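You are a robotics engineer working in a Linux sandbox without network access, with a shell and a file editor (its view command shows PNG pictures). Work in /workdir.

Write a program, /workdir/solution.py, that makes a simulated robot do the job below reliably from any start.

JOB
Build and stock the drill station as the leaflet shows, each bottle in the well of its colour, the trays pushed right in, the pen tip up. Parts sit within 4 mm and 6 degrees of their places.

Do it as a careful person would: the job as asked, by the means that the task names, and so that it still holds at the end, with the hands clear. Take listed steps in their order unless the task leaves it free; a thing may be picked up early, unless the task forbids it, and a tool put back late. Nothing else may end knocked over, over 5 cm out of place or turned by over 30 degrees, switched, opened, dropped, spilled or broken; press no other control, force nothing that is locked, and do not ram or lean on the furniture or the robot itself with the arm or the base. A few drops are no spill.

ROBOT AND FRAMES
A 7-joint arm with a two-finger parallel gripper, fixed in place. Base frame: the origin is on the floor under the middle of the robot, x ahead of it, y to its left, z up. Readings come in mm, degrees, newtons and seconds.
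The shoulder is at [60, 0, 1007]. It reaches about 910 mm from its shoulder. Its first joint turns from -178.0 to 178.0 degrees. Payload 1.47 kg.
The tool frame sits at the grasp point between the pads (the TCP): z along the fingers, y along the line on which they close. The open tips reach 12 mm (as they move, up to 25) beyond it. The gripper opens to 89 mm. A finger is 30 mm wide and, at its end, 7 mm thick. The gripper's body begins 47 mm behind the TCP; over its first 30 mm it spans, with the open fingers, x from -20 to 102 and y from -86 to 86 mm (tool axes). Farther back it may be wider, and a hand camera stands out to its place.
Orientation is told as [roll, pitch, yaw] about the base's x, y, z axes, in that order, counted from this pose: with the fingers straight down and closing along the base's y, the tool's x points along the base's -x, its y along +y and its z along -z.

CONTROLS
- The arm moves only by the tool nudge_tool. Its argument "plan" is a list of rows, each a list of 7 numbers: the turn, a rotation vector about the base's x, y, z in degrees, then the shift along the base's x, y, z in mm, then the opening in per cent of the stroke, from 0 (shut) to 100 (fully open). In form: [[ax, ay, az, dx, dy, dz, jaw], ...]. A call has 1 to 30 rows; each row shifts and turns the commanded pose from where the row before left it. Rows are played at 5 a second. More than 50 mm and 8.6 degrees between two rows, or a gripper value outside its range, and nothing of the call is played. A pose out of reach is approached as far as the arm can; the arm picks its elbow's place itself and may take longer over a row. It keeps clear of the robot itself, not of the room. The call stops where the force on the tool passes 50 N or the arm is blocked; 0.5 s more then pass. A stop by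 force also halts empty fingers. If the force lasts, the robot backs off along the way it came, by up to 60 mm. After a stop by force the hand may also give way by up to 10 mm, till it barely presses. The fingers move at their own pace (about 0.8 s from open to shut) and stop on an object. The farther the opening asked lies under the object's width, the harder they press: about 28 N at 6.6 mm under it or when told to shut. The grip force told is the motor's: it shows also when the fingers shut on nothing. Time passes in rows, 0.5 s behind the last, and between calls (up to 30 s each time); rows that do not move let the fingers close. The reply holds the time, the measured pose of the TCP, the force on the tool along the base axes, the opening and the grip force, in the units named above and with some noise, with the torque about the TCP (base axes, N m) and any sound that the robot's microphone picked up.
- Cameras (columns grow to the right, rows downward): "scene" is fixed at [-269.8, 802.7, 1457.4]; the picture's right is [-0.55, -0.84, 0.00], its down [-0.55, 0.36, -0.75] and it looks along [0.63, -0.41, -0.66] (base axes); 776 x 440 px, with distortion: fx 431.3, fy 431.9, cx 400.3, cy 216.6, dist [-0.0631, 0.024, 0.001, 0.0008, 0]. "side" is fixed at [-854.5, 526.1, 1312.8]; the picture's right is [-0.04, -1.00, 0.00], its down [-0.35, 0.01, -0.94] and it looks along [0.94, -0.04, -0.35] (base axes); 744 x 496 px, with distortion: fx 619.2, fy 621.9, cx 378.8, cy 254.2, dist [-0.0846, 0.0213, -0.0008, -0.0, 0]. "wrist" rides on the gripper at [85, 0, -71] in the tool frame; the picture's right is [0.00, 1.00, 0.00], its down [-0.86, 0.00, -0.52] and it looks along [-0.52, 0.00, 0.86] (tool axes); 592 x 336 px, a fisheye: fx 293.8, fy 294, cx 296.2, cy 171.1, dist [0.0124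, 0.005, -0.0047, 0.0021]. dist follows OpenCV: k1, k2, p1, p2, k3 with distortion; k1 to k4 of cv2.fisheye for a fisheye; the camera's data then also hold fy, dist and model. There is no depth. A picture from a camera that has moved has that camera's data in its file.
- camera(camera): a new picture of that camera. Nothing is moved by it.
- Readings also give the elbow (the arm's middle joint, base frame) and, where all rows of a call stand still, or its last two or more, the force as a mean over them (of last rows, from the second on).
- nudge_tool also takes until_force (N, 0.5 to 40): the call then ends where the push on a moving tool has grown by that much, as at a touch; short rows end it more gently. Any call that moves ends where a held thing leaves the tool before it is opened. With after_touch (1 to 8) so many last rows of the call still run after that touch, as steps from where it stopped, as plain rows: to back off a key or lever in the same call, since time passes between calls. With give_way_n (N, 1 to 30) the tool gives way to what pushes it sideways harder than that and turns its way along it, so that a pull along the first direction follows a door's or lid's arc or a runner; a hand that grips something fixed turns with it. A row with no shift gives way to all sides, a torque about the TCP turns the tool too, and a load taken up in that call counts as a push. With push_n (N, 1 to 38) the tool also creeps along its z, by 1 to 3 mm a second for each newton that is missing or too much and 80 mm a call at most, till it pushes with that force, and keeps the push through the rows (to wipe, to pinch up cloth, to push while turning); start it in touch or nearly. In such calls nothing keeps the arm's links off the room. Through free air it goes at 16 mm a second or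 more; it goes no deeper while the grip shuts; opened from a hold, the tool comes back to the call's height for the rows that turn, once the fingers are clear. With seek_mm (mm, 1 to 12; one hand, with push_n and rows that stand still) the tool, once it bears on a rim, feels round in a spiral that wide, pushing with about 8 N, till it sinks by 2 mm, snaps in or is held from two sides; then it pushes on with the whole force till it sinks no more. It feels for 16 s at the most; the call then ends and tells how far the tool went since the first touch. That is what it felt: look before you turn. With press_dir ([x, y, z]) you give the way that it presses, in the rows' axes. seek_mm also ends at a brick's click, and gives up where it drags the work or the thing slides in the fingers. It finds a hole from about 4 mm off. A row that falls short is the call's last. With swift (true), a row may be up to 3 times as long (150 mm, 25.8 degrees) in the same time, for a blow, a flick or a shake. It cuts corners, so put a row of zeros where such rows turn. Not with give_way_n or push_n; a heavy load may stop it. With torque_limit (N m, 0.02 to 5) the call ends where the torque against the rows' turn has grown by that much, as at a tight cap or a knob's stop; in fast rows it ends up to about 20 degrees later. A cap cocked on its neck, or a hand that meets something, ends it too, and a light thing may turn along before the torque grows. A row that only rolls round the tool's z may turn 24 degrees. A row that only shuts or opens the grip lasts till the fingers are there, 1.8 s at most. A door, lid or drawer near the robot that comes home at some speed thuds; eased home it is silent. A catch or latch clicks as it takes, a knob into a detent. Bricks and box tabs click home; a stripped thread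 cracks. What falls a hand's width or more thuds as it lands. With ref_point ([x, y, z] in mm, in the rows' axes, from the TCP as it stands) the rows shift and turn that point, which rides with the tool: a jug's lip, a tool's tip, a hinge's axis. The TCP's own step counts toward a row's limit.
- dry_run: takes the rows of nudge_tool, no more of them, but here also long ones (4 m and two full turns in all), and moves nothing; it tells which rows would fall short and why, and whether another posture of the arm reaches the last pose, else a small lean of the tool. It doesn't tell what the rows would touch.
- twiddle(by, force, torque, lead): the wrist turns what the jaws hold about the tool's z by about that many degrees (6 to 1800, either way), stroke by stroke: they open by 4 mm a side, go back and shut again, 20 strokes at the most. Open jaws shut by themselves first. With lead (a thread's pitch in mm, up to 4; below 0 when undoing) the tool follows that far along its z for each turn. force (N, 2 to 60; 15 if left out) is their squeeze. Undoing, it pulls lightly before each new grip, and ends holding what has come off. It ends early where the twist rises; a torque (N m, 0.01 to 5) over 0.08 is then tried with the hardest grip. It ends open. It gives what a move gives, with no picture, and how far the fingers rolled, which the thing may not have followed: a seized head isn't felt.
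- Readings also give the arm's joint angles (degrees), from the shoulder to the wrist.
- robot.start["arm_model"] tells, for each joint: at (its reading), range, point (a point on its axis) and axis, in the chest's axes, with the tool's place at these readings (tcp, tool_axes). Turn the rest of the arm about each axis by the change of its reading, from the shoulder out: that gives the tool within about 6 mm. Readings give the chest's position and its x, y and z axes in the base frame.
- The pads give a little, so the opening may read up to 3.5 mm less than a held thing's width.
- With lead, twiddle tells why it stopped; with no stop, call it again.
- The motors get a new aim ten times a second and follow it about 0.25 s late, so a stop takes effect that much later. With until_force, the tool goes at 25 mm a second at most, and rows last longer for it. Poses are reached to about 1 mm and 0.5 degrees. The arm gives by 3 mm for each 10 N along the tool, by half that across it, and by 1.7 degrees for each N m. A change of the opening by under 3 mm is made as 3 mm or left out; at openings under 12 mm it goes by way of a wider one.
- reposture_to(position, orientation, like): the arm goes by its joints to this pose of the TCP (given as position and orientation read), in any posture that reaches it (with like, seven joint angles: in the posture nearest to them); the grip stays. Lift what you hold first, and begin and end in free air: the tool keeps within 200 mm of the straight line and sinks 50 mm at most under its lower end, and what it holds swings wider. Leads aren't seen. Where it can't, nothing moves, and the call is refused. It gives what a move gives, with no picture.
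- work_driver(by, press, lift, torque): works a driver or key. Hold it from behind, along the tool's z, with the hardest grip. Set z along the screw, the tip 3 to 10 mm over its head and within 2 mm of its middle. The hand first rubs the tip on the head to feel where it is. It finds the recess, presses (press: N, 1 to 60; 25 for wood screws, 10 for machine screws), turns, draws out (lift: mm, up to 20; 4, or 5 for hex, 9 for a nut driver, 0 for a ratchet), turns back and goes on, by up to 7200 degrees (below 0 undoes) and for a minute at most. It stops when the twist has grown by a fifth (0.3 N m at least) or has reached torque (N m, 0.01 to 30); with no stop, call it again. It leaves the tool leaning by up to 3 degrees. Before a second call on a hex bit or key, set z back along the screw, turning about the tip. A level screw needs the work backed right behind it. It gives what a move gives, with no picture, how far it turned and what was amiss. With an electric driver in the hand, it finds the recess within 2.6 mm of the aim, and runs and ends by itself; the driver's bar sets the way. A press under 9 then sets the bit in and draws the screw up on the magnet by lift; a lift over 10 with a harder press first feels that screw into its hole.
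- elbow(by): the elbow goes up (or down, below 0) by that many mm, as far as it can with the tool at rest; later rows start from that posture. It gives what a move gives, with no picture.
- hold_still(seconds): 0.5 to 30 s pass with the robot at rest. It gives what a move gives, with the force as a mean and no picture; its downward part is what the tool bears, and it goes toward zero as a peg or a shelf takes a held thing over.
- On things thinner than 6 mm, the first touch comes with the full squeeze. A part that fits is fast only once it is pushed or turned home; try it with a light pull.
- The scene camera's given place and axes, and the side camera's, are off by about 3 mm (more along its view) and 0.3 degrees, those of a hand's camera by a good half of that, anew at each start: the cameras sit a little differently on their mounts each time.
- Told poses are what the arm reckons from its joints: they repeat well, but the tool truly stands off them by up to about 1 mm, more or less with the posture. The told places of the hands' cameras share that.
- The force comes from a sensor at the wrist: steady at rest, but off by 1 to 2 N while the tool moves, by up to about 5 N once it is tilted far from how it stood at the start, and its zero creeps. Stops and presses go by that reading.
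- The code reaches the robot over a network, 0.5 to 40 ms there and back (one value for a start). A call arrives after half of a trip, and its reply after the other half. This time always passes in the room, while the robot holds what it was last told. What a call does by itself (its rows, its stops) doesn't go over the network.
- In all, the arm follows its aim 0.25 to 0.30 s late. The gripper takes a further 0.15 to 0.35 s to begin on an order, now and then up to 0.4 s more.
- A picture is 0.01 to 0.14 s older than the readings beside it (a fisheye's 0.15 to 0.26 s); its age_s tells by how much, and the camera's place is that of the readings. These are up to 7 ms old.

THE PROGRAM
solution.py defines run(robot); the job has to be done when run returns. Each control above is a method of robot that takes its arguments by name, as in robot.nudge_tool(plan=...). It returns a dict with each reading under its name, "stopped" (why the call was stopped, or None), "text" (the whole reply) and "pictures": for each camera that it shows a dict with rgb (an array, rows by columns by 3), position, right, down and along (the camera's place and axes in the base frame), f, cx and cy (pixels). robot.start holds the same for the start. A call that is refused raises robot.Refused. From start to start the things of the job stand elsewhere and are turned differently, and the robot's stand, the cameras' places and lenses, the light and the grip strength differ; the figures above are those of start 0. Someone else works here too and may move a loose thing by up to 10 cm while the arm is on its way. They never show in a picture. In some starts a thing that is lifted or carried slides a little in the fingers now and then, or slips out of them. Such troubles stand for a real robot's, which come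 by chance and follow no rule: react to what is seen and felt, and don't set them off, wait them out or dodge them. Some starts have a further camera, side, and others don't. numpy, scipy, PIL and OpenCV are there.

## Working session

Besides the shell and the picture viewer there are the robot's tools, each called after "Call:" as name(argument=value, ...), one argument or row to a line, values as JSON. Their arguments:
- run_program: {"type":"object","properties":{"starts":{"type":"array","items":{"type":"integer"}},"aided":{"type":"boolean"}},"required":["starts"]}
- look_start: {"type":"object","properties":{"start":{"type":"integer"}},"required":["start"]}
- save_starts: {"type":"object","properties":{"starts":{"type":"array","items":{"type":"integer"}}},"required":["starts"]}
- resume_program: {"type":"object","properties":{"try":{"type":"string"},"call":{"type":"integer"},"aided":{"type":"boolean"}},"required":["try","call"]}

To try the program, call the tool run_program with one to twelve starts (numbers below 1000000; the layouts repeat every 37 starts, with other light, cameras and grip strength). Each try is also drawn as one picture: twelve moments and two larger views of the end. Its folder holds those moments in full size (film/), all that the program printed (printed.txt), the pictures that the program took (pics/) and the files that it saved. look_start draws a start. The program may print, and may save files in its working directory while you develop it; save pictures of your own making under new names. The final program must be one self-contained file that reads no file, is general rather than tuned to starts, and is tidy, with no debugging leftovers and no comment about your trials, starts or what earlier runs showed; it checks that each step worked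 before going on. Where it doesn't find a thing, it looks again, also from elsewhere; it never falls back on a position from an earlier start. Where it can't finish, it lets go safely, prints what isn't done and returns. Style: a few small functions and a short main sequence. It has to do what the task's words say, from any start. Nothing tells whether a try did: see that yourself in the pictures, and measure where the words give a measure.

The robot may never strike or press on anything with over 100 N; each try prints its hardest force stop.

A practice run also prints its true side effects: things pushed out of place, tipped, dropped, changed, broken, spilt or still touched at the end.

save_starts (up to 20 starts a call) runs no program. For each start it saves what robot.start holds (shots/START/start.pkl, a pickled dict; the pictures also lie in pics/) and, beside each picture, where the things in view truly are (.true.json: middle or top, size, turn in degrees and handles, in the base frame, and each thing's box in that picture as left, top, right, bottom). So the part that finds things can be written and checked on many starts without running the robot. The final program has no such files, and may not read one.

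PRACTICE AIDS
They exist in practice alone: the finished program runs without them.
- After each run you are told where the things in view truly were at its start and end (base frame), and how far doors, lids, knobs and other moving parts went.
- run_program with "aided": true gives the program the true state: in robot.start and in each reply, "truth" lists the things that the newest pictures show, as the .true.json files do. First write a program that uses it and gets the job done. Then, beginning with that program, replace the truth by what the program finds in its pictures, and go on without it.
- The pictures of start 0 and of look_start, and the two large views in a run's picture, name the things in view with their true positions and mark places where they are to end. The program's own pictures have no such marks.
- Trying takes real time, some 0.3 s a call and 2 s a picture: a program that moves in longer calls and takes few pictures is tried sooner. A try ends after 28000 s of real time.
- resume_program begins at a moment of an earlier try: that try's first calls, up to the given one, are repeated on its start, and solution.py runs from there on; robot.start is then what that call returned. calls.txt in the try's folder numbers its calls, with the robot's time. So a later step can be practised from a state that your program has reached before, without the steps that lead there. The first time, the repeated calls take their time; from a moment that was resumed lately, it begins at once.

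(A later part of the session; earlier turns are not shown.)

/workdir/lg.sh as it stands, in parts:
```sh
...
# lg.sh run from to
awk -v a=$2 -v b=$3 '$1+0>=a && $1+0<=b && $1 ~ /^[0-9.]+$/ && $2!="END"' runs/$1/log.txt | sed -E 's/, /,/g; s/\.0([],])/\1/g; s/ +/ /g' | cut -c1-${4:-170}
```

Call:
run_program(
  starts=[4,6,11,16,13,15,17,18,19,20,22,23],
  aided=true,
)

```text
start 4: the program ran to its end; ended at 1927 s after 1004 calls; force stops 0; side effects: none; picture: runs/023_start4/film.png
truly, at the start (base frame, mm): station base middle [452.0, 363.0, 751.0], turned -47.0 degrees; railed tower side middle [642.0, 263.0, 806.0], turned -45.0 degrees; railed tower side middle [684.0, 221.0, 806.0], turned -45.0 degrees; tower back middle [732.0, 173.0, 801.0], turned -45.0 degrees; tower roof middle [564.0, 150.0, 756.0], turned -45.0 degrees; blue tower tray middle [329.0, 549.0, 752.0], turned -42.0 degrees; pink tower tray middle [142.0, 499.0, 752.0], turned 136.0 degrees; yellow tower tray middle [300.0, 669.0, 752.0], turned -135.0 degrees; teal tower tray middle [217.0, 386.0, 752.0], turned 68.0 degrees; red drill bottle middle [125.0, 679.0, 754.0], turned -125.0 degrees; orange drill bottle middle [625.0, -35.0, 771.0], turned -74.0 degrees; yellow drill bottle middle [207.0, 715.0, 771.0], turned -33.0 degrees; green drill bottle middle [608.0, 64.0, 771.0], turned -45.0 degrees; teal drill bottle middle [85.0, 541.0, 771.0], turned -109.0 degrees; blue drill bottle middle [735.0, 6.0, 754.0], turned -132.0 degrees; purple drill bottle middle [674.0, 128.0, 771.0], turned -148.0 degrees
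truly, at the end (base frame, mm): station base middle [452.0, 363.0, 751.0], turned -47.0 degrees; railed tower side middle [427.0, 381.0, 814.0], turned -47.0 degrees; railed tower side middle [468.0, 336.0, 814.0], turned 132.0 degrees; tower back middle [487.0, 395.0, 802.0], turned 132.0 degrees; tower roof middle [455.0, 366.0, 873.0], turned -48.0 degrees; blue tower tray middle [299.0, 366.0, 746.0], turned -171.0 degrees; pink tower tray middle [463.0, 146.0, 752.0], turned -112.0 degrees; yellow tower tray middle [300.0, 669.0, 752.0], turned -135.0 degrees; teal tower tray middle [210.0, 387.0, 752.0], turned 66.0 degrees; red drill bottle middle [372.0, 453.0, 771.0], turned -162.0 degrees; orange drill bottle middle [403.0, 420.0, 771.0], turned -91.0 degrees; yellow drill bottle middle [505.0, 308.0, 771.0], turned -75.0 degrees; green drill bottle middle [536.0, 275.0, 771.0], turned -92.0 degrees; teal drill bottle middle [339.0, 423.0, 771.0], turned -154.0 degrees; blue drill bottle middle [369.0, 389.0, 771.0], turned 29.0 degrees; purple drill bottle middle [472.0, 278.0, 771.0], turned 179.0 degrees
the pink bottle is not where it was
the blue tray has shifted in the fingers
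a move was stopped: the held thing left the tool; the commanded pose is now the measured one
the pink tray has shifted in the fingers
the pink tray slipped out of the fingers
the pink tray slipped out of the fingers
giving up at the pink tray
not done: pink tray, yellow tray, teal tray, pen, wax pot

start 6: the program ran to its end; ended at 228 s after 119 calls; force stops 0; side effects: station bottle orange on the floor; picture: runs/023_start6/film.png
truly, at the start (base frame, mm): station base middle [507.0, 10.0, 751.0], turned -90.0 degrees; railed tower side middle [544.0, -205.0, 806.0], turned -87.0 degrees; railed tower side middle [547.0, -265.0, 806.0], turned -87.0 degrees; tower back middle [550.0, -331.0, 801.0], turned -87.0 degrees; tower roof middle [411.0, -236.0, 756.0], turned -87.0 degrees; blue tower tray middle [511.0, 216.0, 752.0], turned -95.0 degrees; pink tower tray middle [364.0, 317.0, 752.0], turned -95.0 degrees; yellow tower tray middle [519.0, 304.0, 752.0], turned -95.0 degrees; teal tower tray middle [357.0, 229.0, 752.0], turned -95.0 degrees; red drill bottle middle [440.0, 409.0, 771.0], turned -41.0 degrees; orange drill bottle middle [370.0, -461.0, 754.0], turned -174.0 degrees; yellow drill bottle middle [551.0, 412.0, 771.0], turned -5.0 degrees; green drill bottle middle [385.0, -329.0, 771.0], turned -87.0 degrees; teal drill bottle middle [330.0, 380.0, 771.0], turned -5.0 degrees; blue drill bottle middle [452.0, -388.0, 771.0], turned -87.0 degrees; purple drill bottle middle [450.0, -326.0, 771.0], turned -87.0 degrees
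truly, at the end (base frame, mm): station base middle [507.0, 10.0, 751.0], turned -90.0 degrees; railed tower side middle [544.0, -205.0, 806.0], turned -87.0 degrees; railed tower side middle [547.0, -265.0, 806.0], turned -87.0 degrees; tower back middle [550.0, -331.0, 801.0], turned -87.0 degrees; tower roof middle [410.0, -236.0, 756.0], turned -87.0 degrees; blue tower tray middle [511.0, 216.0, 752.0], turned -95.0 degrees; pink tower tray middle [364.0, 317.0, 752.0], turned -95.0 degrees; yellow tower tray middle [519.0, 304.0, 752.0], turned -95.0 degrees; teal tower tray middle [357.0, 229.0, 752.0], turned -95.0 degrees; red drill bottle middle [508.0, 131.0, 771.0], turned -76.0 degrees; orange drill bottle middle [25.0, 291.0, 14.0], turned 34.0 degrees; yellow drill bottle middle [551.0, 412.0, 771.0], turned -5.0 degrees; green drill bottle middle [385.0, -329.0, 771.0], turned -87.0 degrees; teal drill bottle middle [330.0, 380.0, 771.0], turned -5.0 degrees; blue drill bottle middle [452.0, -388.0, 771.0], turned -87.0 degrees; purple drill bottle middle [450.0, -326.0, 771.0], turned -87.0 degrees
the orange bottle slipped out of the fingers
the orange bottle was not found
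giving up at the orange bottle
not done: orange bottle, yellow bottle, green bottle, teal bottle, blue bottle, purple bottle, pink bottle, left side, right side, back, roof, blue tray, pink tray, yellow tray, teal tray, pen, wax pot

start 11: the program ran to its end; ended at 1695 s after 1419 calls; force stops 0; side effects: none; picture: runs/023_start11/film.png
truly, at the start (base frame, mm): station base middle [460.0, 453.0, 751.0], turned -45.0 degrees; railed tower side middle [642.0, 334.0, 806.0], turned -45.0 degrees; railed tower side middle [684.0, 291.0, 806.0], turned -45.0 degrees; tower back middle [732.0, 244.0, 801.0], turned -45.0 degrees; tower roof middle [524.0, 196.0, 756.0], turned -89.0 degrees; blue tower tray middle [327.0, 634.0, 752.0], turned -41.0 degrees; pink tower tray middle [178.0, 581.0, 752.0], turned 145.0 degrees; yellow tower tray middle [260.0, 691.0, 752.0], turned -41.0 degrees; teal tower tray middle [225.0, 517.0, 752.0], turned -41.0 degrees; red drill bottle middle [147.0, 664.0, 771.0], turned 160.0 degrees; orange drill bottle middle [648.0, -1.0, 754.0], turned -136.0 degrees; yellow drill bottle middle [214.0, 760.0, 771.0], turned -41.0 degrees; green drill bottle middle [636.0, 146.0, 771.0], turned 177.0 degrees; teal drill bottle middle [61.0, 647.0, 771.0], turned -124.0 degrees; blue drill bottle middle [706.0, 115.0, 771.0], turned 117.0 degrees; purple drill bottle middle [680.0, 192.0, 771.0], turned -78.0 degrees
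truly, at the end (base frame, mm): station base middle [460.0, 453.0, 751.0], turned -45.0 degrees; railed tower side middle [433.0, 468.0, 806.0], turned -45.0 degrees; railed tower side middle [669.0, 290.0, 813.0], turned -45.0 degrees; tower back middle [727.0, 244.0, 801.0], turned -45.0 degrees; tower roof middle [520.0, 194.0, 756.0], turned -88.0 degrees; blue tower tray middle [327.0, 634.0, 752.0], turned -41.0 degrees; pink tower tray middle [178.0, 581.0, 752.0], turned 145.0 degrees; yellow tower tray middle [260.0, 691.0, 752.0], turned -41.0 degrees; teal tower tray middle [225.0, 517.0, 752.0], turned -41.0 degrees; red drill bottle middle [376.0, 540.0, 771.0], turned 141.0 degrees; orange drill bottle middle [408.0, 507.0, 771.0], turned -176.0 degrees; yellow drill bottle middle [515.0, 400.0, 771.0], turned -160.0 degrees; green drill bottle middle [547.0, 369.0, 771.0], turned 130.0 degrees; teal drill bottle middle [344.0, 508.0, 771.0], turned -152.0 degrees; blue drill bottle middle [376.0, 476.0, 771.0], turned 178.0 degrees; purple drill bottle middle [484.0, 369.0, 771.0], turned -76.0 degrees
the orange bottle slipped out of the fingers
a move was stopped: stopped in row 11: the force on the tool changed by as much as was asked; the commanded pose now lies on the row's line, as far along as the tool got
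a move was stopped: stopped in row 11: the force on the tool changed by as much as was asked; the commanded pose now lies on the row's line, as far along as the tool got
a move was stopped: stopped in row 11: the force on the tool changed by as much as was asked; the commanded pose now lies on the row's line, as far along as the tool got
a move was stopped: stopped in row 11: the force on the tool changed by as much as was asked; the commanded pose now lies on the row's line, as far along as the tool got
a move was stopped: stopped in row 11: the force on the tool changed by as much as was asked; the commanded pose now lies on the row's line, as far along as the tool got
a move was stopped: stopped in row 10: the force on the tool changed by as much as was asked; the commanded pose now lies on the row's line, as far along as the tool got
a move was stopped: stopped in row 11: the force on the tool changed by as much as was asked; the commanded pose now lies on the row's line, as far along as the tool got
the right side does not go in
the right side does not go in
the right side has shifted in the fingers
the right side does not go in
a move was stopped: stopped in row 11: the force on the tool changed by as much as was asked; the commanded pose now lies on the row's line, as far along as the tool got
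the right side does not go in
the right side does not go in
the right side does not go in
the right side does not go in
the right side does not go in
the right side does not go in
the right side does not go in
the right side does not go in
giving up at the right side
not done: right side, back, roof, blue tray, pink tray, yellow tray, teal tray, pen, wax pot

start 16: the program ran to its end; ended at 1193 s after 863 calls; force stops 0; side effects: none; picture: runs/023_start16/film.png
truly, at the start (base frame, mm): station base middle [473.0, -7.0, 751.0], turned -86.0 degrees; railed tower side middle [552.0, -214.0, 806.0], turned -91.0 degrees; railed tower side middle [550.0, -274.0, 806.0], turned -91.0 degrees; tower back middle [549.0, -341.0, 801.0], turned -91.0 degrees; tower roof middle [416.0, -235.0, 756.0], turned -91.0 degrees; blue tower tray middle [529.0, 205.0, 752.0], turned 112.0 degrees; pink tower tray middle [363.0, 295.0, 752.0], turned -90.0 degrees; yellow tower tray middle [518.0, 295.0, 752.0], turned -90.0 degrees; teal tower tray middle [333.0, 207.0, 752.0], turned 112.0 degrees; red drill bottle middle [364.0, 449.0, 754.0], turned 177.0 degrees; orange drill bottle middle [328.0, -451.0, 754.0], turned -4.0 degrees; yellow drill bottle middle [566.0, 446.0, 754.0], turned 178.0 degrees; green drill bottle middle [339.0, -343.0, 771.0], turned -105.0 degrees; teal drill bottle middle [330.0, 375.0, 771.0], turned -90.0 degrees; blue drill bottle middle [423.0, -399.0, 771.0], turned -26.0 degrees; purple drill bottle middle [449.0, -328.0, 771.0], turned -91.0 degrees
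truly, at the end (base frame, mm): station base middle [473.0, -7.0, 751.0], turned -86.0 degrees; railed tower side middle [467.0, -37.0, 806.0], turned 94.0 degrees; railed tower side middle [463.0, 23.0, 806.0], turned -86.0 degrees; tower back middle [520.0, -4.0, 802.0], turned -86.0 degrees; tower roof middle [466.0, -7.0, 866.0], turned -86.0 degrees; blue tower tray middle [456.0, -7.0, 779.0], turned -86.0 degrees; pink tower tray middle [457.0, -8.0, 800.0], turned -86.0 degrees; yellow tower tray middle [458.0, -6.0, 821.0], turned -86.0 degrees; teal tower tray middle [458.0, -7.0, 842.0], turned -86.0 degrees; red drill bottle middle [466.0, 115.0, 771.0], turned -82.0 degrees; orange drill bottle middle [469.0, 69.0, 771.0], turned -166.0 degrees; yellow drill bottle middle [480.0, -83.0, 771.0], turned -157.0 degrees; green drill bottle middle [484.0, -128.0, 771.0], turned -28.0 degrees; teal drill bottle middle [422.0, 112.0, 771.0], turned -138.0 degrees; blue drill bottle middle [425.0, 66.0, 771.0], turned 21.0 degrees; purple drill bottle middle [436.0, -85.0, 771.0], turned -41.0 degrees
not done: nothing

start 13: the program ran to its end; ended at 867 s after 656 calls; force stops 0; side effects: none; picture: runs/023_start13/film.png
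truly, at the start (base frame, mm): station base middle [318.0, 453.0, 751.0], turned -45.0 degrees; railed tower side middle [512.0, 342.0, 806.0], turned -46.0 degrees; railed tower side middle [554.0, 299.0, 806.0], turned -46.0 degrees; tower back middle [601.0, 251.0, 801.0], turned -46.0 degrees; tower roof middle [433.0, 230.0, 756.0], turned -46.0 degrees; blue tower tray middle [194.0, 643.0, 752.0], turned -39.0 degrees; pink tower tray middle [29.0, 577.0, 752.0], turned -39.0 degrees; yellow tower tray middle [125.0, 698.0, 752.0], turned -39.0 degrees; teal tower tray middle [129.0, 431.0, 749.0], turned 29.0 degrees; red drill bottle middle [-20.0, 678.0, 771.0], turned -149.0 degrees; orange drill bottle middle [495.0, 63.0, 771.0], turned -160.0 degrees; yellow drill bottle middle [77.0, 765.0, 771.0], turned -39.0 degrees; green drill bottle middle [414.0, 127.0, 771.0], turned -75.0 degrees; teal drill bottle middle [-77.0, 607.0, 771.0], turned -148.0 degrees; blue drill bottle middle [593.0, 171.0, 771.0], turned 78.0 degrees; purple drill bottle middle [522.0, 188.0, 771.0], turned -46.0 degrees
truly, at the end (base frame, mm): station base middle [318.0, 453.0, 751.0], turned -45.0 degrees; railed tower side middle [291.0, 469.0, 806.0], turned -45.0 degrees; railed tower side middle [334.0, 426.0, 806.0], turned 135.0 degrees; tower back middle [352.0, 486.0, 802.0], turned -45.0 degrees; tower roof middle [312.0, 447.0, 866.0], turned -45.0 degrees; blue tower tray middle [305.0, 441.0, 779.0], turned -45.0 degrees; pink tower tray middle [307.0, 441.0, 800.0], turned -45.0 degrees; yellow tower tray middle [307.0, 442.0, 821.0], turned -45.0 degrees; teal tower tray middle [307.0, 442.0, 842.0], turned -45.0 degrees; red drill bottle middle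 [235.0, 540.0, 771.0], turned -140.0 degrees; orange drill bottle middle [267.0, 507.0, 771.0], turned -54.0 degrees; yellow drill bottle middle [373.0, 400.0, 771.0], turned -172.0 degrees; green drill bottle middle [405.0, 369.0, 771.0], turned -12.0 degrees; teal drill bottle middle [203.0, 508.0, 771.0], turned -87.0 degrees; blue drill bottle middle [234.0, 477.0, 771.0], turned -175.0 degrees; purple drill bottle middle [342.0, 368.0, 771.0], turned 28.0 degrees
not done: nothing

start 15: the program ran to its end; ended at 1380 s after 931 calls; force stops 0; side effects: none; picture: runs/023_start15/film.png
truly, at the start (base frame, mm): station base middle [421.0, 427.0, 751.0], turned -45.0 degrees; railed tower side middle [607.0, 298.0, 806.0], turned -45.0 degrees; railed tower side middle [649.0, 256.0, 806.0], turned -45.0 degrees; tower back middle [697.0, 209.0, 801.0], turned -45.0 degrees; tower roof middle [529.0, 185.0, 756.0], turned -45.0 degrees; blue tower tray middle [327.0, 615.0, 752.0], turned -44.0 degrees; pink tower tray middle [156.0, 566.0, 752.0], turned -44.0 degrees; yellow tower tray middle [264.0, 677.0, 752.0], turned -44.0 degrees; teal tower tray middle [245.0, 424.0, 750.0], turned 34.0 degrees; red drill bottle middle [91.0, 665.0, 771.0], turned -74.0 degrees; orange drill bottle middle [630.0, 29.0, 771.0], turned -98.0 degrees; yellow drill bottle middle [175.0, 803.0, 754.0], turned 41.0 degrees; green drill bottle middle [573.0, 99.0, 771.0], turned -45.0 degrees; teal drill bottle middle [75.0, 598.0, 771.0], turned -44.0 degrees; blue drill bottle middle [689.0, 106.0, 771.0], turned -30.0 degrees; purple drill bottle middle [619.0, 145.0, 771.0], turned -45.0 degrees
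truly, at the end (base frame, mm): station base middle [428.0, 417.0, 751.0], turned -47.0 degrees; railed tower side middle [444.0, 389.0, 806.0], turned 133.0 degrees; railed tower side middle [402.0, 434.0, 806.0], turned -47.0 degrees; tower back middle [463.0, 449.0, 802.0], turned -47.0 degrees; tower roof middle [424.0, 412.0, 866.0], turned -47.0 degrees; blue tower tray middle [416.0, 405.0, 779.0], turned -47.0 degrees; pink tower tray middle [416.0, 407.0, 800.0], turned -47.0 degrees; yellow tower tray middle [418.0, 407.0, 821.0], turned -47.0 degrees; teal tower tray middle [417.0, 408.0, 842.0], turned -47.0 degrees; red drill bottle middle [347.0, 506.0, 771.0], turned -61.0 degrees; orange drill bottle middle [378.0, 473.0, 771.0], turned -12.0 degrees; yellow drill bottle middle [482.0, 363.0, 771.0], turned -18.0 degrees; green drill bottle middle [513.0, 330.0, 771.0], turned 28.0 degrees; teal drill bottle middle [315.0, 476.0, 771.0], turned -82.0 degrees; blue drill bottle middle [345.0, 443.0, 771.0], turned 11.0 degrees; purple drill bottle middle [450.0, 332.0, 771.0], turned -9.0 degrees
the teal bottle is not where it was
the pink bottle is not where it was
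the blue tray is not where it was
the pink tray is not where it was
the yellow tray is not where it was
the teal tray has shifted in the fingers
not done: nothing

start 17: the program ran to its end; ended at 1260 s after 887 calls; force stops 0; side effects: none; picture: runs/023_start17/film.png
truly, at the start (base frame, mm): station base middle [395.0, 390.0, 751.0], turned -44.0 degrees; railed tower side middle [573.0, 273.0, 806.0], turned -46.0 degrees; railed tower side middle [615.0, 229.0, 806.0], turned -46.0 degrees; tower back middle [661.0, 181.0, 801.0], turned -46.0 degrees; tower roof middle [493.0, 162.0, 756.0], turned -46.0 degrees; blue tower tray middle [273.0, 569.0, 752.0], turned 154.0 degrees; pink tower tray middle [101.0, 532.0, 752.0], turned -46.0 degrees; yellow tower tray middle [213.0, 639.0, 752.0], turned -46.0 degrees; teal tower tray middle [162.0, 469.0, 752.0], turned -46.0 degrees; red drill bottle middle [120.0, 627.0, 771.0], turned 44.0 degrees; orange drill bottle middle [577.0, 30.0, 771.0], turned -46.0 degrees; yellow drill bottle middle [174.0, 712.0, 771.0], turned -46.0 degrees; green drill bottle middle [534.0, 74.0, 771.0], turned -46.0 degrees; teal drill bottle middle [22.0, 567.0, 771.0], turned -46.0 degrees; blue drill bottle middle [654.0, 64.0, 771.0], turned -35.0 degrees; purple drill bottle middle [581.0, 119.0, 771.0], turned -46.0 degrees
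truly, at the end (base frame, mm): station base middle [395.0, 390.0, 751.0], turned -44.0 degrees; railed tower side middle [368.0, 405.0, 806.0], turned -44.0 degrees; railed tower side middle [411.0, 363.0, 806.0], turned 136.0 degrees; tower back middle [428.0, 424.0, 802.0], turned -44.0 degrees; tower roof middle [390.0, 385.0, 866.0], turned -44.0 degrees; blue tower tray middle [383.0, 378.0, 779.0], turned -44.0 degrees; pink tower tray middle [384.0, 378.0, 800.0], turned -44.0 degrees; yellow tower tray middle [385.0, 379.0, 821.0], turned -44.0 degrees; teal tower tray middle [385.0, 379.0, 842.0], turned -44.0 degrees; red drill bottle middle [310.0, 475.0, 771.0], turned 15.0 degrees; orange drill bottle middle [342.0, 444.0, 771.0], turned 12.0 degrees; yellow drill bottle middle [451.0, 339.0, 771.0], turned -48.0 degrees; green drill bottle middle [484.0, 308.0, 771.0], turned 12.0 degrees; teal drill bottle middle [278.0, 444.0, 771.0], turned -77.0 degrees; blue drill bottle middle [311.0, 412.0, 771.0], turned 32.0 degrees; purple drill bottle middle [420.0, 307.0, 771.0], turned 14.0 degrees
the roof slipped out of the fingers
the pink tray slipped out of the fingers
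the yellow tray slipped out of the fingers
the pen is not where it was
the wax pot is not where it was
not done: nothing

start 18: the program ran to its end; ended at 1427 s after 998 calls; force stops 0; side effects: none; picture: runs/023_start18/film.png
truly, at the start (base frame, mm): station base middle [384.0, 371.0, 751.0], turned -39.0 degrees; railed tower side middle [565.0, 262.0, 806.0], turned -44.0 degrees; railed tower side middle [608.0, 220.0, 806.0], turned -44.0 degrees; tower back middle [656.0, 173.0, 801.0], turned -44.0 degrees; tower roof middle [489.0, 147.0, 756.0], turned -44.0 degrees; blue tower tray middle [259.0, 564.0, 752.0], turned -45.0 degrees; pink tower tray middle [87.0, 517.0, 752.0], turned -45.0 degrees; yellow tower tray middle [197.0, 626.0, 752.0], turned -45.0 degrees; teal tower tray middle [145.0, 366.0, 750.0], turned -69.0 degrees; red drill bottle middle [57.0, 600.0, 771.0], turned -45.0 degrees; orange drill bottle middle [579.0, -22.0, 771.0], turned -54.0 degrees; yellow drill bottle middle [156.0, 698.0, 771.0], turned -45.0 degrees; green drill bottle middle [479.0, 38.0, 771.0], turned 98.0 degrees; teal drill bottle middle [7.0, 550.0, 771.0], turned -45.0 degrees; blue drill bottle middle [647.0, 43.0, 771.0], turned 152.0 degrees; purple drill bottle middle [579.0, 108.0, 771.0], turned -44.0 degrees
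truly, at the end (base frame, mm): station base middle [384.0, 371.0, 751.0], turned -39.0 degrees; railed tower side middle [406.0, 344.0, 810.0], turned 141.0 degrees; railed tower side middle [353.0, 387.0, 810.0], turned -39.0 degrees; tower back middle [413.0, 406.0, 801.0], turned -39.0 degrees; tower roof middle [373.0, 370.0, 862.0], turned -39.0 degrees; blue tower tray middle [365.0, 349.0, 768.0], turned -39.0 degrees; pink tower tray middle [374.0, 353.0, 790.0], turned -48.0 degrees; yellow tower tray middle [369.0, 357.0, 800.0], turned -46.0 degrees; teal tower tray middle [363.0, 351.0, 814.0], turned -39.0 degrees; red drill bottle middle [291.0, 450.0, 771.0], turned -120.0 degrees; orange drill bottle middle [326.0, 421.0, 771.0], turned -39.0 degrees; yellow drill bottle middle [445.0, 326.0, 771.0], turned -165.0 degrees; green drill bottle middle [479.0, 297.0, 771.0], turned 68.0 degrees; teal drill bottle middle [263.0, 415.0, 771.0], turned -77.0 degrees; blue drill bottle middle [298.0, 386.0, 771.0], turned -148.0 degrees; purple drill bottle middle [416.0, 291.0, 771.0], turned -28.0 degrees
the blue tray has shifted in the fingers
the blue tray may not be right in
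the pink tray does not go in
the teal tray was not found
the teal tray went in, but cannot be seen there
not done: nothing

start 19: the program ran to its end; ended at 1046 s after 754 calls; force stops 0; side effects: none; picture: runs/023_start19/film.png
truly, at the start (base frame, mm): station base middle [450.0, 283.0, 751.0], turned -44.0 degrees; railed tower side middle [642.0, 192.0, 806.0], turned -45.0 degrees; railed tower side middle [684.0, 150.0, 806.0], turned -45.0 degrees; tower back middle [732.0, 103.0, 801.0], turned -45.0 degrees; tower roof middle [564.0, 79.0, 756.0], turned -45.0 degrees; blue tower tray middle [311.0, 476.0, 752.0], turned -44.0 degrees; pink tower tray middle [139.0, 427.0, 752.0], turned -44.0 degrees; yellow tower tray middle [248.0, 537.0, 752.0], turned -44.0 degrees; teal tower tray middle [221.0, 330.0, 752.0], turned -48.0 degrees; red drill bottle middle [99.0, 538.0, 771.0], turned -66.0 degrees; orange drill bottle middle [622.0, -107.0, 771.0], turned -138.0 degrees; yellow drill bottle middle [193.0, 586.0, 771.0], turned -135.0 degrees; green drill bottle middle [566.0, -33.0, 771.0], turned 95.0 degrees; teal drill bottle middle [59.0, 459.0, 771.0], turned -44.0 degrees; blue drill bottle middle [698.0, -5.0, 771.0], turned -45.0 degrees; purple drill bottle middle [641.0, 34.0, 771.0], turned 54.0 degrees
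truly, at the end (base frame, mm): station base middle [450.0, 283.0, 751.0], turned -44.0 degrees; railed tower side middle [423.0, 299.0, 806.0], turned -44.0 degrees; railed tower side middle [466.0, 257.0, 806.0], turned 136.0 degrees; tower back middle [483.0, 317.0, 802.0], turned 136.0 degrees; tower roof middle [444.0, 278.0, 866.0], turned 136.0 degrees; blue tower tray middle [437.0, 271.0, 779.0], turned -44.0 degrees; pink tower tray middle [439.0, 272.0, 800.0], turned -44.0 degrees; yellow tower tray middle [440.0, 273.0, 821.0], turned -44.0 degrees; teal tower tray middle [441.0, 273.0, 842.0], turned -44.0 degrees; red drill bottle middle [365.0, 369.0, 771.0], turned -21.0 degrees; orange drill bottle middle [397.0, 338.0, 771.0], turned -4.0 degrees; yellow drill bottle middle [507.0, 232.0, 771.0], turned -40.0 degrees; green drill bottle middle [539.0, 200.0, 771.0], turned -149.0 degrees; teal drill bottle middle [334.0, 337.0, 771.0], turned -86.0 degrees; blue drill bottle middle [366.0, 305.0, 771.0], turned 33.0 degrees; purple drill bottle middle [474.0, 199.0, 771.0], turned -22.0 degrees
the blue tray slipped out of the fingers
the teal tray slipped out of the fingers
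the wax pot slipped out of the fingers
not done: nothing

start 20: the program ran to its end; ended at 1004 s after 730 calls; force stops 0; side effects: none; picture: runs/023_start20/film.png
truly, at the start (base frame, mm): station base middle [354.0, 417.0, 751.0], turned -45.0 degrees; railed tower side middle [532.0, 305.0, 806.0], turned -42.0 degrees; railed tower side middle [577.0, 265.0, 806.0], turned -42.0 degrees; tower back middle [627.0, 220.0, 801.0], turned -42.0 degrees; tower roof middle [427.0, 168.0, 756.0], turned 55.0 degrees; blue tower tray middle [216.0, 589.0, 752.0], turned -40.0 degrees; pink tower tray middle [49.0, 481.0, 752.0], turned -47.0 degrees; yellow tower tray middle [149.0, 645.0, 752.0], turned -40.0 degrees; teal tower tray middle [144.0, 417.0, 751.0], turned -127.0 degrees; red drill bottle middle [31.0, 592.0, 771.0], turned -99.0 degrees; orange drill bottle middle [538.0, -5.0, 771.0], turned -75.0 degrees; yellow drill bottle middle [56.0, 709.0, 771.0], turned 3.0 degrees; green drill bottle middle [521.0, 134.0, 771.0], turned 41.0 degrees; teal drill bottle middle [-34.0, 553.0, 771.0], turned -40.0 degrees; blue drill bottle middle [660.0, 89.0, 754.0], turned -126.0 degrees; purple drill bottle middle [561.0, 180.0, 771.0], turned 10.0 degrees
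truly, at the end (base frame, mm): station base middle [354.0, 417.0, 751.0], turned -45.0 degrees; railed tower side middle [326.0, 433.0, 806.0], turned -45.0 degrees; railed tower side middle [369.0, 391.0, 806.0], turned 135.0 degrees; tower back middle [387.0, 451.0, 802.0], turned -45.0 degrees; tower roof middle [347.0, 412.0, 866.0], turned 135.0 degrees; blue tower tray middle [341.0, 406.0, 779.0], turned -45.0 degrees; pink tower tray middle [343.0, 405.0, 800.0], turned -45.0 degrees; yellow tower tray middle [342.0, 407.0, 821.0], turned -45.0 degrees; teal tower tray middle [344.0, 407.0, 842.0], turned -45.0 degrees; red drill bottle middle [270.0, 504.0, 771.0], turned -125.0 degrees; orange drill bottle middle [301.0, 473.0, 771.0], turned 31.0 degrees; yellow drill bottle middle [408.0, 364.0, 771.0], turned -118.0 degrees; green drill bottle middle [440.0, 333.0, 771.0], turned 129.0 degrees; teal drill bottle middle [238.0, 473.0, 771.0], turned 19.0 degrees; blue drill bottle middle [269.0, 440.0, 771.0], turned 79.0 degrees; purple drill bottle middle [377.0, 333.0, 771.0], turned 162.0 degrees
not done: nothing

start 22: the program ran to its end; ended at 978 s after 717 calls; force stops 0; side effects: none; picture: runs/023_start22/film.png
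truly, at the start (base frame, mm): station base middle [437.0, 485.0, 751.0], turned -46.0 degrees; railed tower side middle [607.0, 369.0, 806.0], turned -45.0 degrees; railed tower side middle [649.0, 327.0, 806.0], turned -45.0 degrees; tower back middle [697.0, 279.0, 801.0], turned -45.0 degrees; tower roof middle [529.0, 256.0, 756.0], turned -45.0 degrees; blue tower tray middle [290.0, 675.0, 752.0], turned -38.0 degrees; pink tower tray middle [86.0, 584.0, 752.0], turned 145.0 degrees; yellow tower tray middle [220.0, 729.0, 752.0], turned -38.0 degrees; teal tower tray middle [184.0, 510.0, 752.0], turned -18.0 degrees; red drill bottle middle [60.0, 693.0, 771.0], turned 18.0 degrees; orange drill bottle middle [583.0, 76.0, 771.0], turned 134.0 degrees; yellow drill bottle middle [171.0, 795.0, 771.0], turned -38.0 degrees; green drill bottle middle [608.0, 167.0, 771.0], turned -47.0 degrees; teal drill bottle middle [42.0, 629.0, 771.0], turned -38.0 degrees; blue drill bottle middle [716.0, 137.0, 754.0], turned -142.0 degrees; purple drill bottle middle [639.0, 250.0, 771.0], turned -98.0 degrees
truly, at the end (base frame, mm): station base middle [437.0, 485.0, 751.0], turned -46.0 degrees; railed tower side middle [410.0, 501.0, 806.0], turned -46.0 degrees; railed tower side middle [453.0, 458.0, 806.0], turned 134.0 degrees; tower back middle [471.0, 518.0, 802.0], turned 134.0 degrees; tower roof middle [432.0, 480.0, 866.0], turned -46.0 degrees; blue tower tray middle [426.0, 473.0, 779.0], turned -46.0 degrees; pink tower tray middle [425.0, 474.0, 800.0], turned -46.0 degrees; yellow tower tray middle [426.0, 475.0, 821.0], turned -46.0 degrees; teal tower tray middle [428.0, 475.0, 842.0], turned -46.0 degrees; red drill bottle middle [354.0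, 573.0, 771.0], turned -102.0 degrees; orange drill bottle middle [386.0, 541.0, 771.0], turned 106.0 degrees; yellow drill bottle middle [491.0, 432.0, 771.0], turned -158.0 degrees; green drill bottle middle [523.0, 400.0, 771.0], turned -108.0 degrees; teal drill bottle middle [321.0, 543.0, 771.0], turned 21.0 degrees; blue drill bottle middle [353.0, 510.0, 771.0], turned -35.0 degrees; purple drill bottle middle [460.0, 401.0, 771.0], turned 20.0 degrees
not done: nothing

start 23: the program ran to its end; ended at 1002 s after 745 calls; force stops 0; side effects: none; picture: runs/023_start23/film.png
truly, at the start (base frame, mm): station base middle [424.0, 488.0, 751.0], turned -45.0 degrees; railed tower side middle [597.0, 381.0, 806.0], turned -44.0 degrees; railed tower side middle [641.0, 340.0, 806.0], turned -44.0 degrees; tower back middle [689.0, 293.0, 801.0], turned -44.0 degrees; tower roof middle [522.0, 266.0, 756.0], turned -44.0 degrees; blue tower tray middle [299.0, 634.0, 752.0], turned 133.0 degrees; pink tower tray middle [94.0, 601.0, 752.0], turned -48.0 degrees; yellow tower tray middle [209.0, 705.0, 752.0], turned -48.0 degrees; teal tower tray middle [153.0, 535.0, 752.0], turned -48.0 degrees; red drill bottle middle [68.0, 685.0, 771.0], turned -48.0 degrees; orange drill bottle middle [591.0, 81.0, 771.0], turned -97.0 degrees; yellow drill bottle middle [168.0, 801.0, 771.0], turned -20.0 degrees; green drill bottle middle [499.0, 161.0, 771.0], turned -25.0 degrees; teal drill bottle middle [20.0, 666.0, 771.0], turned -42.0 degrees; blue drill bottle middle [687.0, 196.0, 771.0], turned -95.0 degrees; purple drill bottle middle [612.0, 228.0, 771.0], turned -44.0 degrees
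truly, at the end (base frame, mm): station base middle [424.0, 488.0, 751.0], turned -45.0 degrees; railed tower side middle [398.0, 504.0, 806.0], turned -45.0 degrees; railed tower side middle [440.0, 461.0, 806.0], turned 135.0 degrees; tower back middle [458.0, 521.0, 802.0], turned 135.0 degrees; tower roof middle [419.0, 483.0, 866.0], turned -45.0 degrees; blue tower tray middle [412.0, 476.0, 779.0], turned -45.0 degrees; pink tower tray middle [413.0, 476.0, 800.0], turned -45.0 degrees; yellow tower tray middle [414.0, 477.0, 821.0], turned -45.0 degrees; teal tower tray middle [414.0, 479.0, 842.0], turned -45.0 degrees; red drill bottle middle [341.0, 575.0, 771.0], turned -156.0 degrees; orange drill bottle middle [372.0, 544.0, 771.0], turned -127.0 degrees; yellow drill bottle middle [480.0, 435.0, 771.0], turned -141.0 degrees; green drill bottle middle [512.0, 404.0, 771.0], turned -64.0 degrees; teal drill bottle middle [309.0, 544.0, 771.0], turned 17.0 degrees; blue drill bottle middle [341.0, 512.0, 771.0], turned -54.0 degrees; purple drill bottle middle [448.0, 404.0, 771.0], turned -17.0 degrees
the green bottle is not where it was
not done: nothing
```

```bash
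cd /workdir; for s in 4 18; do echo == $s; grep -E "PLAN|SETBACK|ONWARD|TEXT|RAKE|MISFIT|INSERT| search" runs/023_start$s/log.txt | awk '$1>480' | sed -E 's/, /,/g; s/\.0([],])/\1/g; s/ +/ /g' | cut -c1-130 | head -90; done
```

```text
== 4
 516.4 INSERT lower_in True to go 0.2 took 8
 521.0 MISFIT purple bottle 0.03 [76.1,-43,-16.1]
 521.0 PLAN pink bottle lean 0/0 cost 4.0 w 28.6 [77,40,-0,73,0,67,30] [29,12,-0,116,-0,53,121]
 530.8 SETBACK the pink bottle is not where it was
 546.0 search pink bottle 3 ([-389,-90.6,-16],'yaw -182 tilt 0.0 score 0.83')
 546.0 PLAN pink bottle lean 0/0 cost 3.7 w 28.6 [84,27,-0,93,-0,60,44] [29,12,-0,116,-0,53,121]
 583.0 INSERT lower_in True to go 1.0 took 8
 587.3 MISFIT pink bottle 0.29 [120.4,-42.5,-15.2]
 587.3 PLAN left side lean 0/0 cost 0.8 w 8.0 [25,35,-0,73,-0,72,-21] [46,12,-0,107,-0,61,4]
 621.1 INSERT lower_in True to go 1.2 took 7
 626.0 MISFIT left side 0.16 [-33.6,-7.9,0.3]
 626.0 PLAN right side lean 10/10 cost 5.2 w 8.0 [28,32,-13,81,13,59,146] [40,21,-0,92,-1,76,-3]
 673.1 INSERT lower_in True to go 1.7 took 15
 678.2 MISFIT right side 0.25 [33.9,-8.5,0.8]
 678.2 PLAN back lean 10/10 cost 6.6 w 6.0 [18,45,-2,58,-8,72,65] [38,21,1,85,10,75,-97]
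 721.3 INSERT lower_in True to go 1.6 took 8
 726.8 MISFIT back 0.37 [0,42.5,0.2]
 726.8 PLAN roof lean 0/0 cost 2.4 w 44.0 [17,17,-0,113,-0,50,2] [43,12,-0,107,-0,61,30]
 760.8 INSERT lower_in True to go 0.7 took 6
 764.5 MISFIT roof 0.26 [0,-7.3,94.3]
 764.5 PLAN blue tray lean 15/15 cost 11.5 w 13.8 [48,16,19,121,-20,31,-147] [93,-47,-48,155,-46,52,-145]
 792.5 SETBACK the blue tray has shifted in the fingers
 793.8 ONWARD final [0,42,10] lean 14
 813.9 INSERT slide_in True to go 9.1 took 11
 827.6 MISFIT blue tray None [-0,42,10]
 831.5 TEXT heard: thud
 831.5 TEXT stopped: the held thing left the tool; the commanded pose is now the measured one
 831.5 SETBACK a move was stopped: the held thing left the tool; the commanded pose is now the measured one
 831.5 PLAN pink tray PARK[-30,-108,-17]up1.0 lean 25/25 cost 12.2 w 13.8 [72,41,1,74,11,87,24] [19,9,2,126,27,58,51]
 865.0 SETBACK the pink tray has shifted in the fingers
 867.7 ONWARD PARK [-29.8,-108,-17] lean 21
 894.4 search pink tray 3 ([-29.5,-108.9,-22],'yaw -270 tilt 0.0 score 0.80')
 894.4 PLAN pink tray PARK[60,-83,-17]up1.0 lean 15/15 cost 23.1 w 13.8 [17,28,34,100,145,-62,114] [-11,42,72,103,151,-77,-122]
 925.2 TEXT stopped in row 4: the held thing left the tool; the commanded pose is now the measured one
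 925.9 SETBACK the pink tray slipped out of the fingers
 943.1 search pink tray 3 ([-24.4,-108.3,-22],'yaw -269 tilt 0.0 score 0.81')
 943.1 PLAN none pink tray
 943.1 RAKE pink tray [34.6,-112.7,16.2] 1.2 [4.9,-4.5,-0]
 988.9 search pink tray 3 ([-20.7,-113,-22],'yaw -269 tilt 0.0 score 0.78')
 988.9 PLAN pink tray PARK[60,-83,-17]up1.0 lean 15/15 cost 22.6 w 13.8 [18,28,32,102,145,-60,113] [-11,42,72,103,151,-77,-122]
1021.4 TEXT stopped in row 4: the held thing left the tool; the commanded pose is now the measured one
1021.9 TEXT stopped in row 1: the held thing left the tool; the commanded pose is now the measured one
1021.9 SETBACK the pink tray slipped out of the fingers
1038.7 search pink tray 3 ([93.3,-116.3,-2.8],'yaw -235 tilt 159.9 score 0.85')
1038.7 PLAN none pink tray
1038.7 RAKE pink tray [62.2,-112.1,4.2] -1.5 [95.5,29.7,-0]
1038.7 SETBACK no free way
1110.2 search pink tray 3 ([174.3,-80.8,-4.7],'yaw -243 tilt 179.5 score 0.91')
1110.2 PLAN none pink tray
1110.2 RAKE pink tray [216.2,-6.8,10.2] -1.5 [-4.4,-19.5,-0]
1169.6 search pink tray 3 ([175.9,-91.4,-5],'yaw -245 tilt 179.6 score 0.90')
1169.6 PLAN none pink tray
1169.6 RAKE pink tray [217.4,-20,10.2] -1.5 [-4.4,-19.5,-0]
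1228.5 search pink tray 3 ([178.1,-102.5,-4.7],'yaw -246 tilt 179.2 score 0.89')
1228.5 PLAN none pink tray
1228.5 RAKE pink tray [243.2,-22.4,10.2] -1.5 [-13.6,-14.7,0]
1288.5 search pink tray 3 ([177.9,-104.7,-4.7],'yaw -248 tilt 179.5 score 0.89')
1288.5 PLAN none pink tray
1288.5 RAKE pink tray [307.1,-57.5,10.2] -1.5 [-19.1,-5.9,0]
1349.9 search pink tray 3 ([162.3,-112.9,-4.7],'yaw -247 tilt 179.6 score 0.88')
1349.9 PLAN none pink tray
1349.9 RAKE pink tray [291.2,-65.8,10.2] -1.5 [-19.1,-5.9,0]
1408.8 search pink tray 3 ([145.8,-120.9,-4.6],'yaw -246 tilt 179.4 score 0.86')
1408.8 PLAN none pink tray
1408.8 RAKE pink tray [211.4,-40.7,10.2] -1.5 [-13.6,-14.7,0]
1468.5 search pink tray 3 ([145,-123,-5],'yaw -248 tilt 179.7 score 0.89')
1468.5 PLAN none pink tray
1468.5 RAKE pink tray [275.1,-76.2,10.2] -1.5 [-19.1,-5.9,0]
1527.5 search pink tray 3 ([130.1,-130.3,-4.7],'yaw -247 tilt 179.3 score 0.88')
1527.5 PLAN none pink tray
1527.5 RAKE pink tray [194.5,-52.2,10.2] -1.5 [-13.6,-14.7,0]
1586.7 search pink tray 3 ([129.2,-132.5,-4.8],'yaw -249 tilt 179.5 score 0.87')
1586.7 PLAN none pink tray
1586.7 RAKE pink tray [259.4,-86.4,10.2] -1.5 [-19.1,-5.9,0]
1645.6 search pink tray 3 ([112.7,-140,-10.8],'yaw -248 tilt 175.1 score 0.90')
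1645.6 PLAN none pink tray
1645.6 RAKE pink tray [178.7,-59.8,4.2] -1.5 [-13.6,-14.7,0]
1703.3 search pink tray 3 ([111.8,-140,-10],'yaw -250 tilt 173.6 score 0.89')
1703.3 PLAN none pink tray
1703.3 RAKE pink tray [174.5,-63.8,4.2] -1.5 [-13.6,-14.7,0]
1762.0 search pink tray 3 ([110.9,-141.6,-10.8],'yaw -251 tilt 175.1 score 0.91')
1762.0 PLAN none pink tray
1762.0 RAKE pink tray [172.3,-67.1,4.2] -1.5 [-13.6,-14.7,0]
1820.9 search pink tray 3 ([109.7,-142.9,-10.3],'yaw -253 tilt 175.5 score 0.89')
1820.9 PLAN none pink tray
1820.9 RAKE pink tray [167.9,-72.3,4.2] -1.5 [-13.6,-14.7,0]
1878.8 search pink tray 3 ([108.5,-145.8,-10.4],'yaw -254 tilt 175.0 score 0.92')
1878.8 PLAN none pink tray
1878.8 RAKE pink tray [133.1,-88.7,4.2] -1.5 [-4.4,-19.5,-0]
1926.5 SETBACK giving up at the pink tray
== 18
 492.3 INSERT lower_in True to go 1.0 took 6
 497.2 MISFIT left side 0.35 [-31.2,-7.7,0.2]
 497.2 PLAN right side lean 0/0 cost 4.1 w 8.0 [65,26,-45,96,20,66,149] [45,5,0,116,-0,58,-6]
 536.8 INSERT lower_in True to go 1.1 took 6
 541.9 MISFIT right side 0.16 [32.8,-7.8,0.6]
 541.9 PLAN back lean 0/0 cost 0.7 w 6.0 [16,31,-0,79,-0,69,61] [49,12,-0,98,-0,70,88]
 612.1 INSERT lower_in True to go -0.2 took 37
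 617.1 MISFIT back 0.07 [-0,44.6,0]
 617.1 PLAN roof lean 0/0 cost 2.2 w 44.0 [19,5,-0,129,-0,45,34] [49,5,-0,117,-0,58,58]
 650.7 INSERT lower_in True to go 0.6 took 6
 655.3 MISFIT roof 0.24 [-0.3,-7.5,94.3]
 655.3 PLAN blue tray lean 15/15 cost 11.1 w 13.8 [77,15,-2,122,-14,31,-138] [97,-61,-47,161,-51,62,-144]
 682.1 SETBACK the blue tray has shifted in the fingers
 683.4 ONWARD final [0,42,10] lean 14
 704.4 INSERT slide_in True to go 10.2 took 12
 719.5 MISFIT blue tray None [-0,42,10]
 725.5 MISFIT blue tray None [0,42,10]
 729.4 MISFIT blue tray None [0,42,10]
 735.8 MISFIT blue tray None [0,42,10]
 748.1 search blue tray 3 ([5.7,-89.9,-12.7],'yaw -236 tilt 69.9 score 0.74')
 748.1 PLAN blue tray PARK[-22,-105,-17]up1.0 lean 48/25 cost 17.3 w 56.0 [18,-10,-4,164,-75,-34,67] [36,-18,-3,151,34,46,79]
 832.4 search blue tray 3 ([-21.1,-105.3,-22],'yaw 60 tilt 0.0 score 0.73')
 832.4 PLAN blue tray lean 15/15 cost 14.9 w 13.8 [28,-14,-1,154,23,41,79] [7,-54,40,162,43,56,144]
 878.6 INSERT slide_in True to go 10.3 took 13
 892.1 MISFIT blue tray 1.61 [-0.2,35.6,10.1]
 898.4 MISFIT blue tray 2.82 [-1.3,30.8,9.7]
 902.3 MISFIT blue tray 3.33 [-0.6,28.7,9.7]
 908.5 MISFIT blue tray 1.91 [-1.1,34.4,9.9]
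 934.0 MISFIT blue tray 1.62 [0.2,35.5,10]
 940.2 MISFIT blue tray 2.74 [0.5,31,9.4]
 944.1 MISFIT blue tray 3.32 [-0.1,28.7,10.1]
 950.3 MISFIT blue tray 3.36 [-0.3,28.7,11.3]
 950.3 PLAN pink tray lean 15/15 cost 9.3 w 13.8 [98,5,-2,133,-21,34,68] [48,-43,-1,165,1,42,-3]
1006.4 INSERT slide_in False to go 97.7 took 22
1007.3 SETBACK the pink tray does not go in
1010.0 ONWARD final [0,42,31] lean 15
1030.7 INSERT slide_in True to go 10.3 took 13
1043.3 MISFIT pink tray 0.21 [0.1,42.7,31]
1043.3 PLAN yellow tray lean 15/15 cost 8.9 w 13.8 [86,23,-3,109,-14,37,49] [48,-42,-1,166,1,42,-4]
1108.4 INSERT slide_in True to go 10.6 took 37
1121.5 MISFIT yellow tray None [-0,42,52]
1125.4 MISFIT yellow tray None [-0,42,52]
1130.1 MISFIT yellow tray None [-0,42,52]
1136.3 MISFIT yellow tray 0.24 [-1.2,42.1,52.3]
1136.3 PLAN teal tray lean 13/15 cost 11.8 w 13.8 [87,-20,2,159,-15,33,82] [48,-44,-1,165,1,44,-3]
1183.5 INSERT slide_in True to go 9.3 took 15
1196.3 MISFIT teal tray None [0,42,73]
1200.5 MISFIT teal tray 2.6 [-0.7,31.7,72.9]
1204.4 MISFIT teal tray None [-0.7,31.7,72.9]
1210.7 MISFIT teal tray None [-0.7,31.7,72.9]
1222.9 search teal tray 3 False
1258.3 search teal tray 5 False
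1305.3 search teal tray 9 False
1305.3 PLAN pen lean 0/0 cost 1.7 w 13.4 [12,40,-0,69,-0,71,41] [39,18,-0,103,-0,59,93]
1373.2 INSERT lower_in True to go -2.7 took 9
1377.5 MISFIT pen 0.23 [98.5,44.3,-2.8]
1377.5 PLAN wax pot lean 0/0 cost 2.8 w 32.4 [-0,5,-0,129,-0,46,40] [49,4,-0,115,-0,61,88]
1417.2 INSERT lower_in True to go 4.5 took 8
1421.2 MISFIT wax pot 1.38 [-0.3,-7.6,107]
1426.1 MISFIT wax pot 0.42 [0.1,-6.4,102.1]
```

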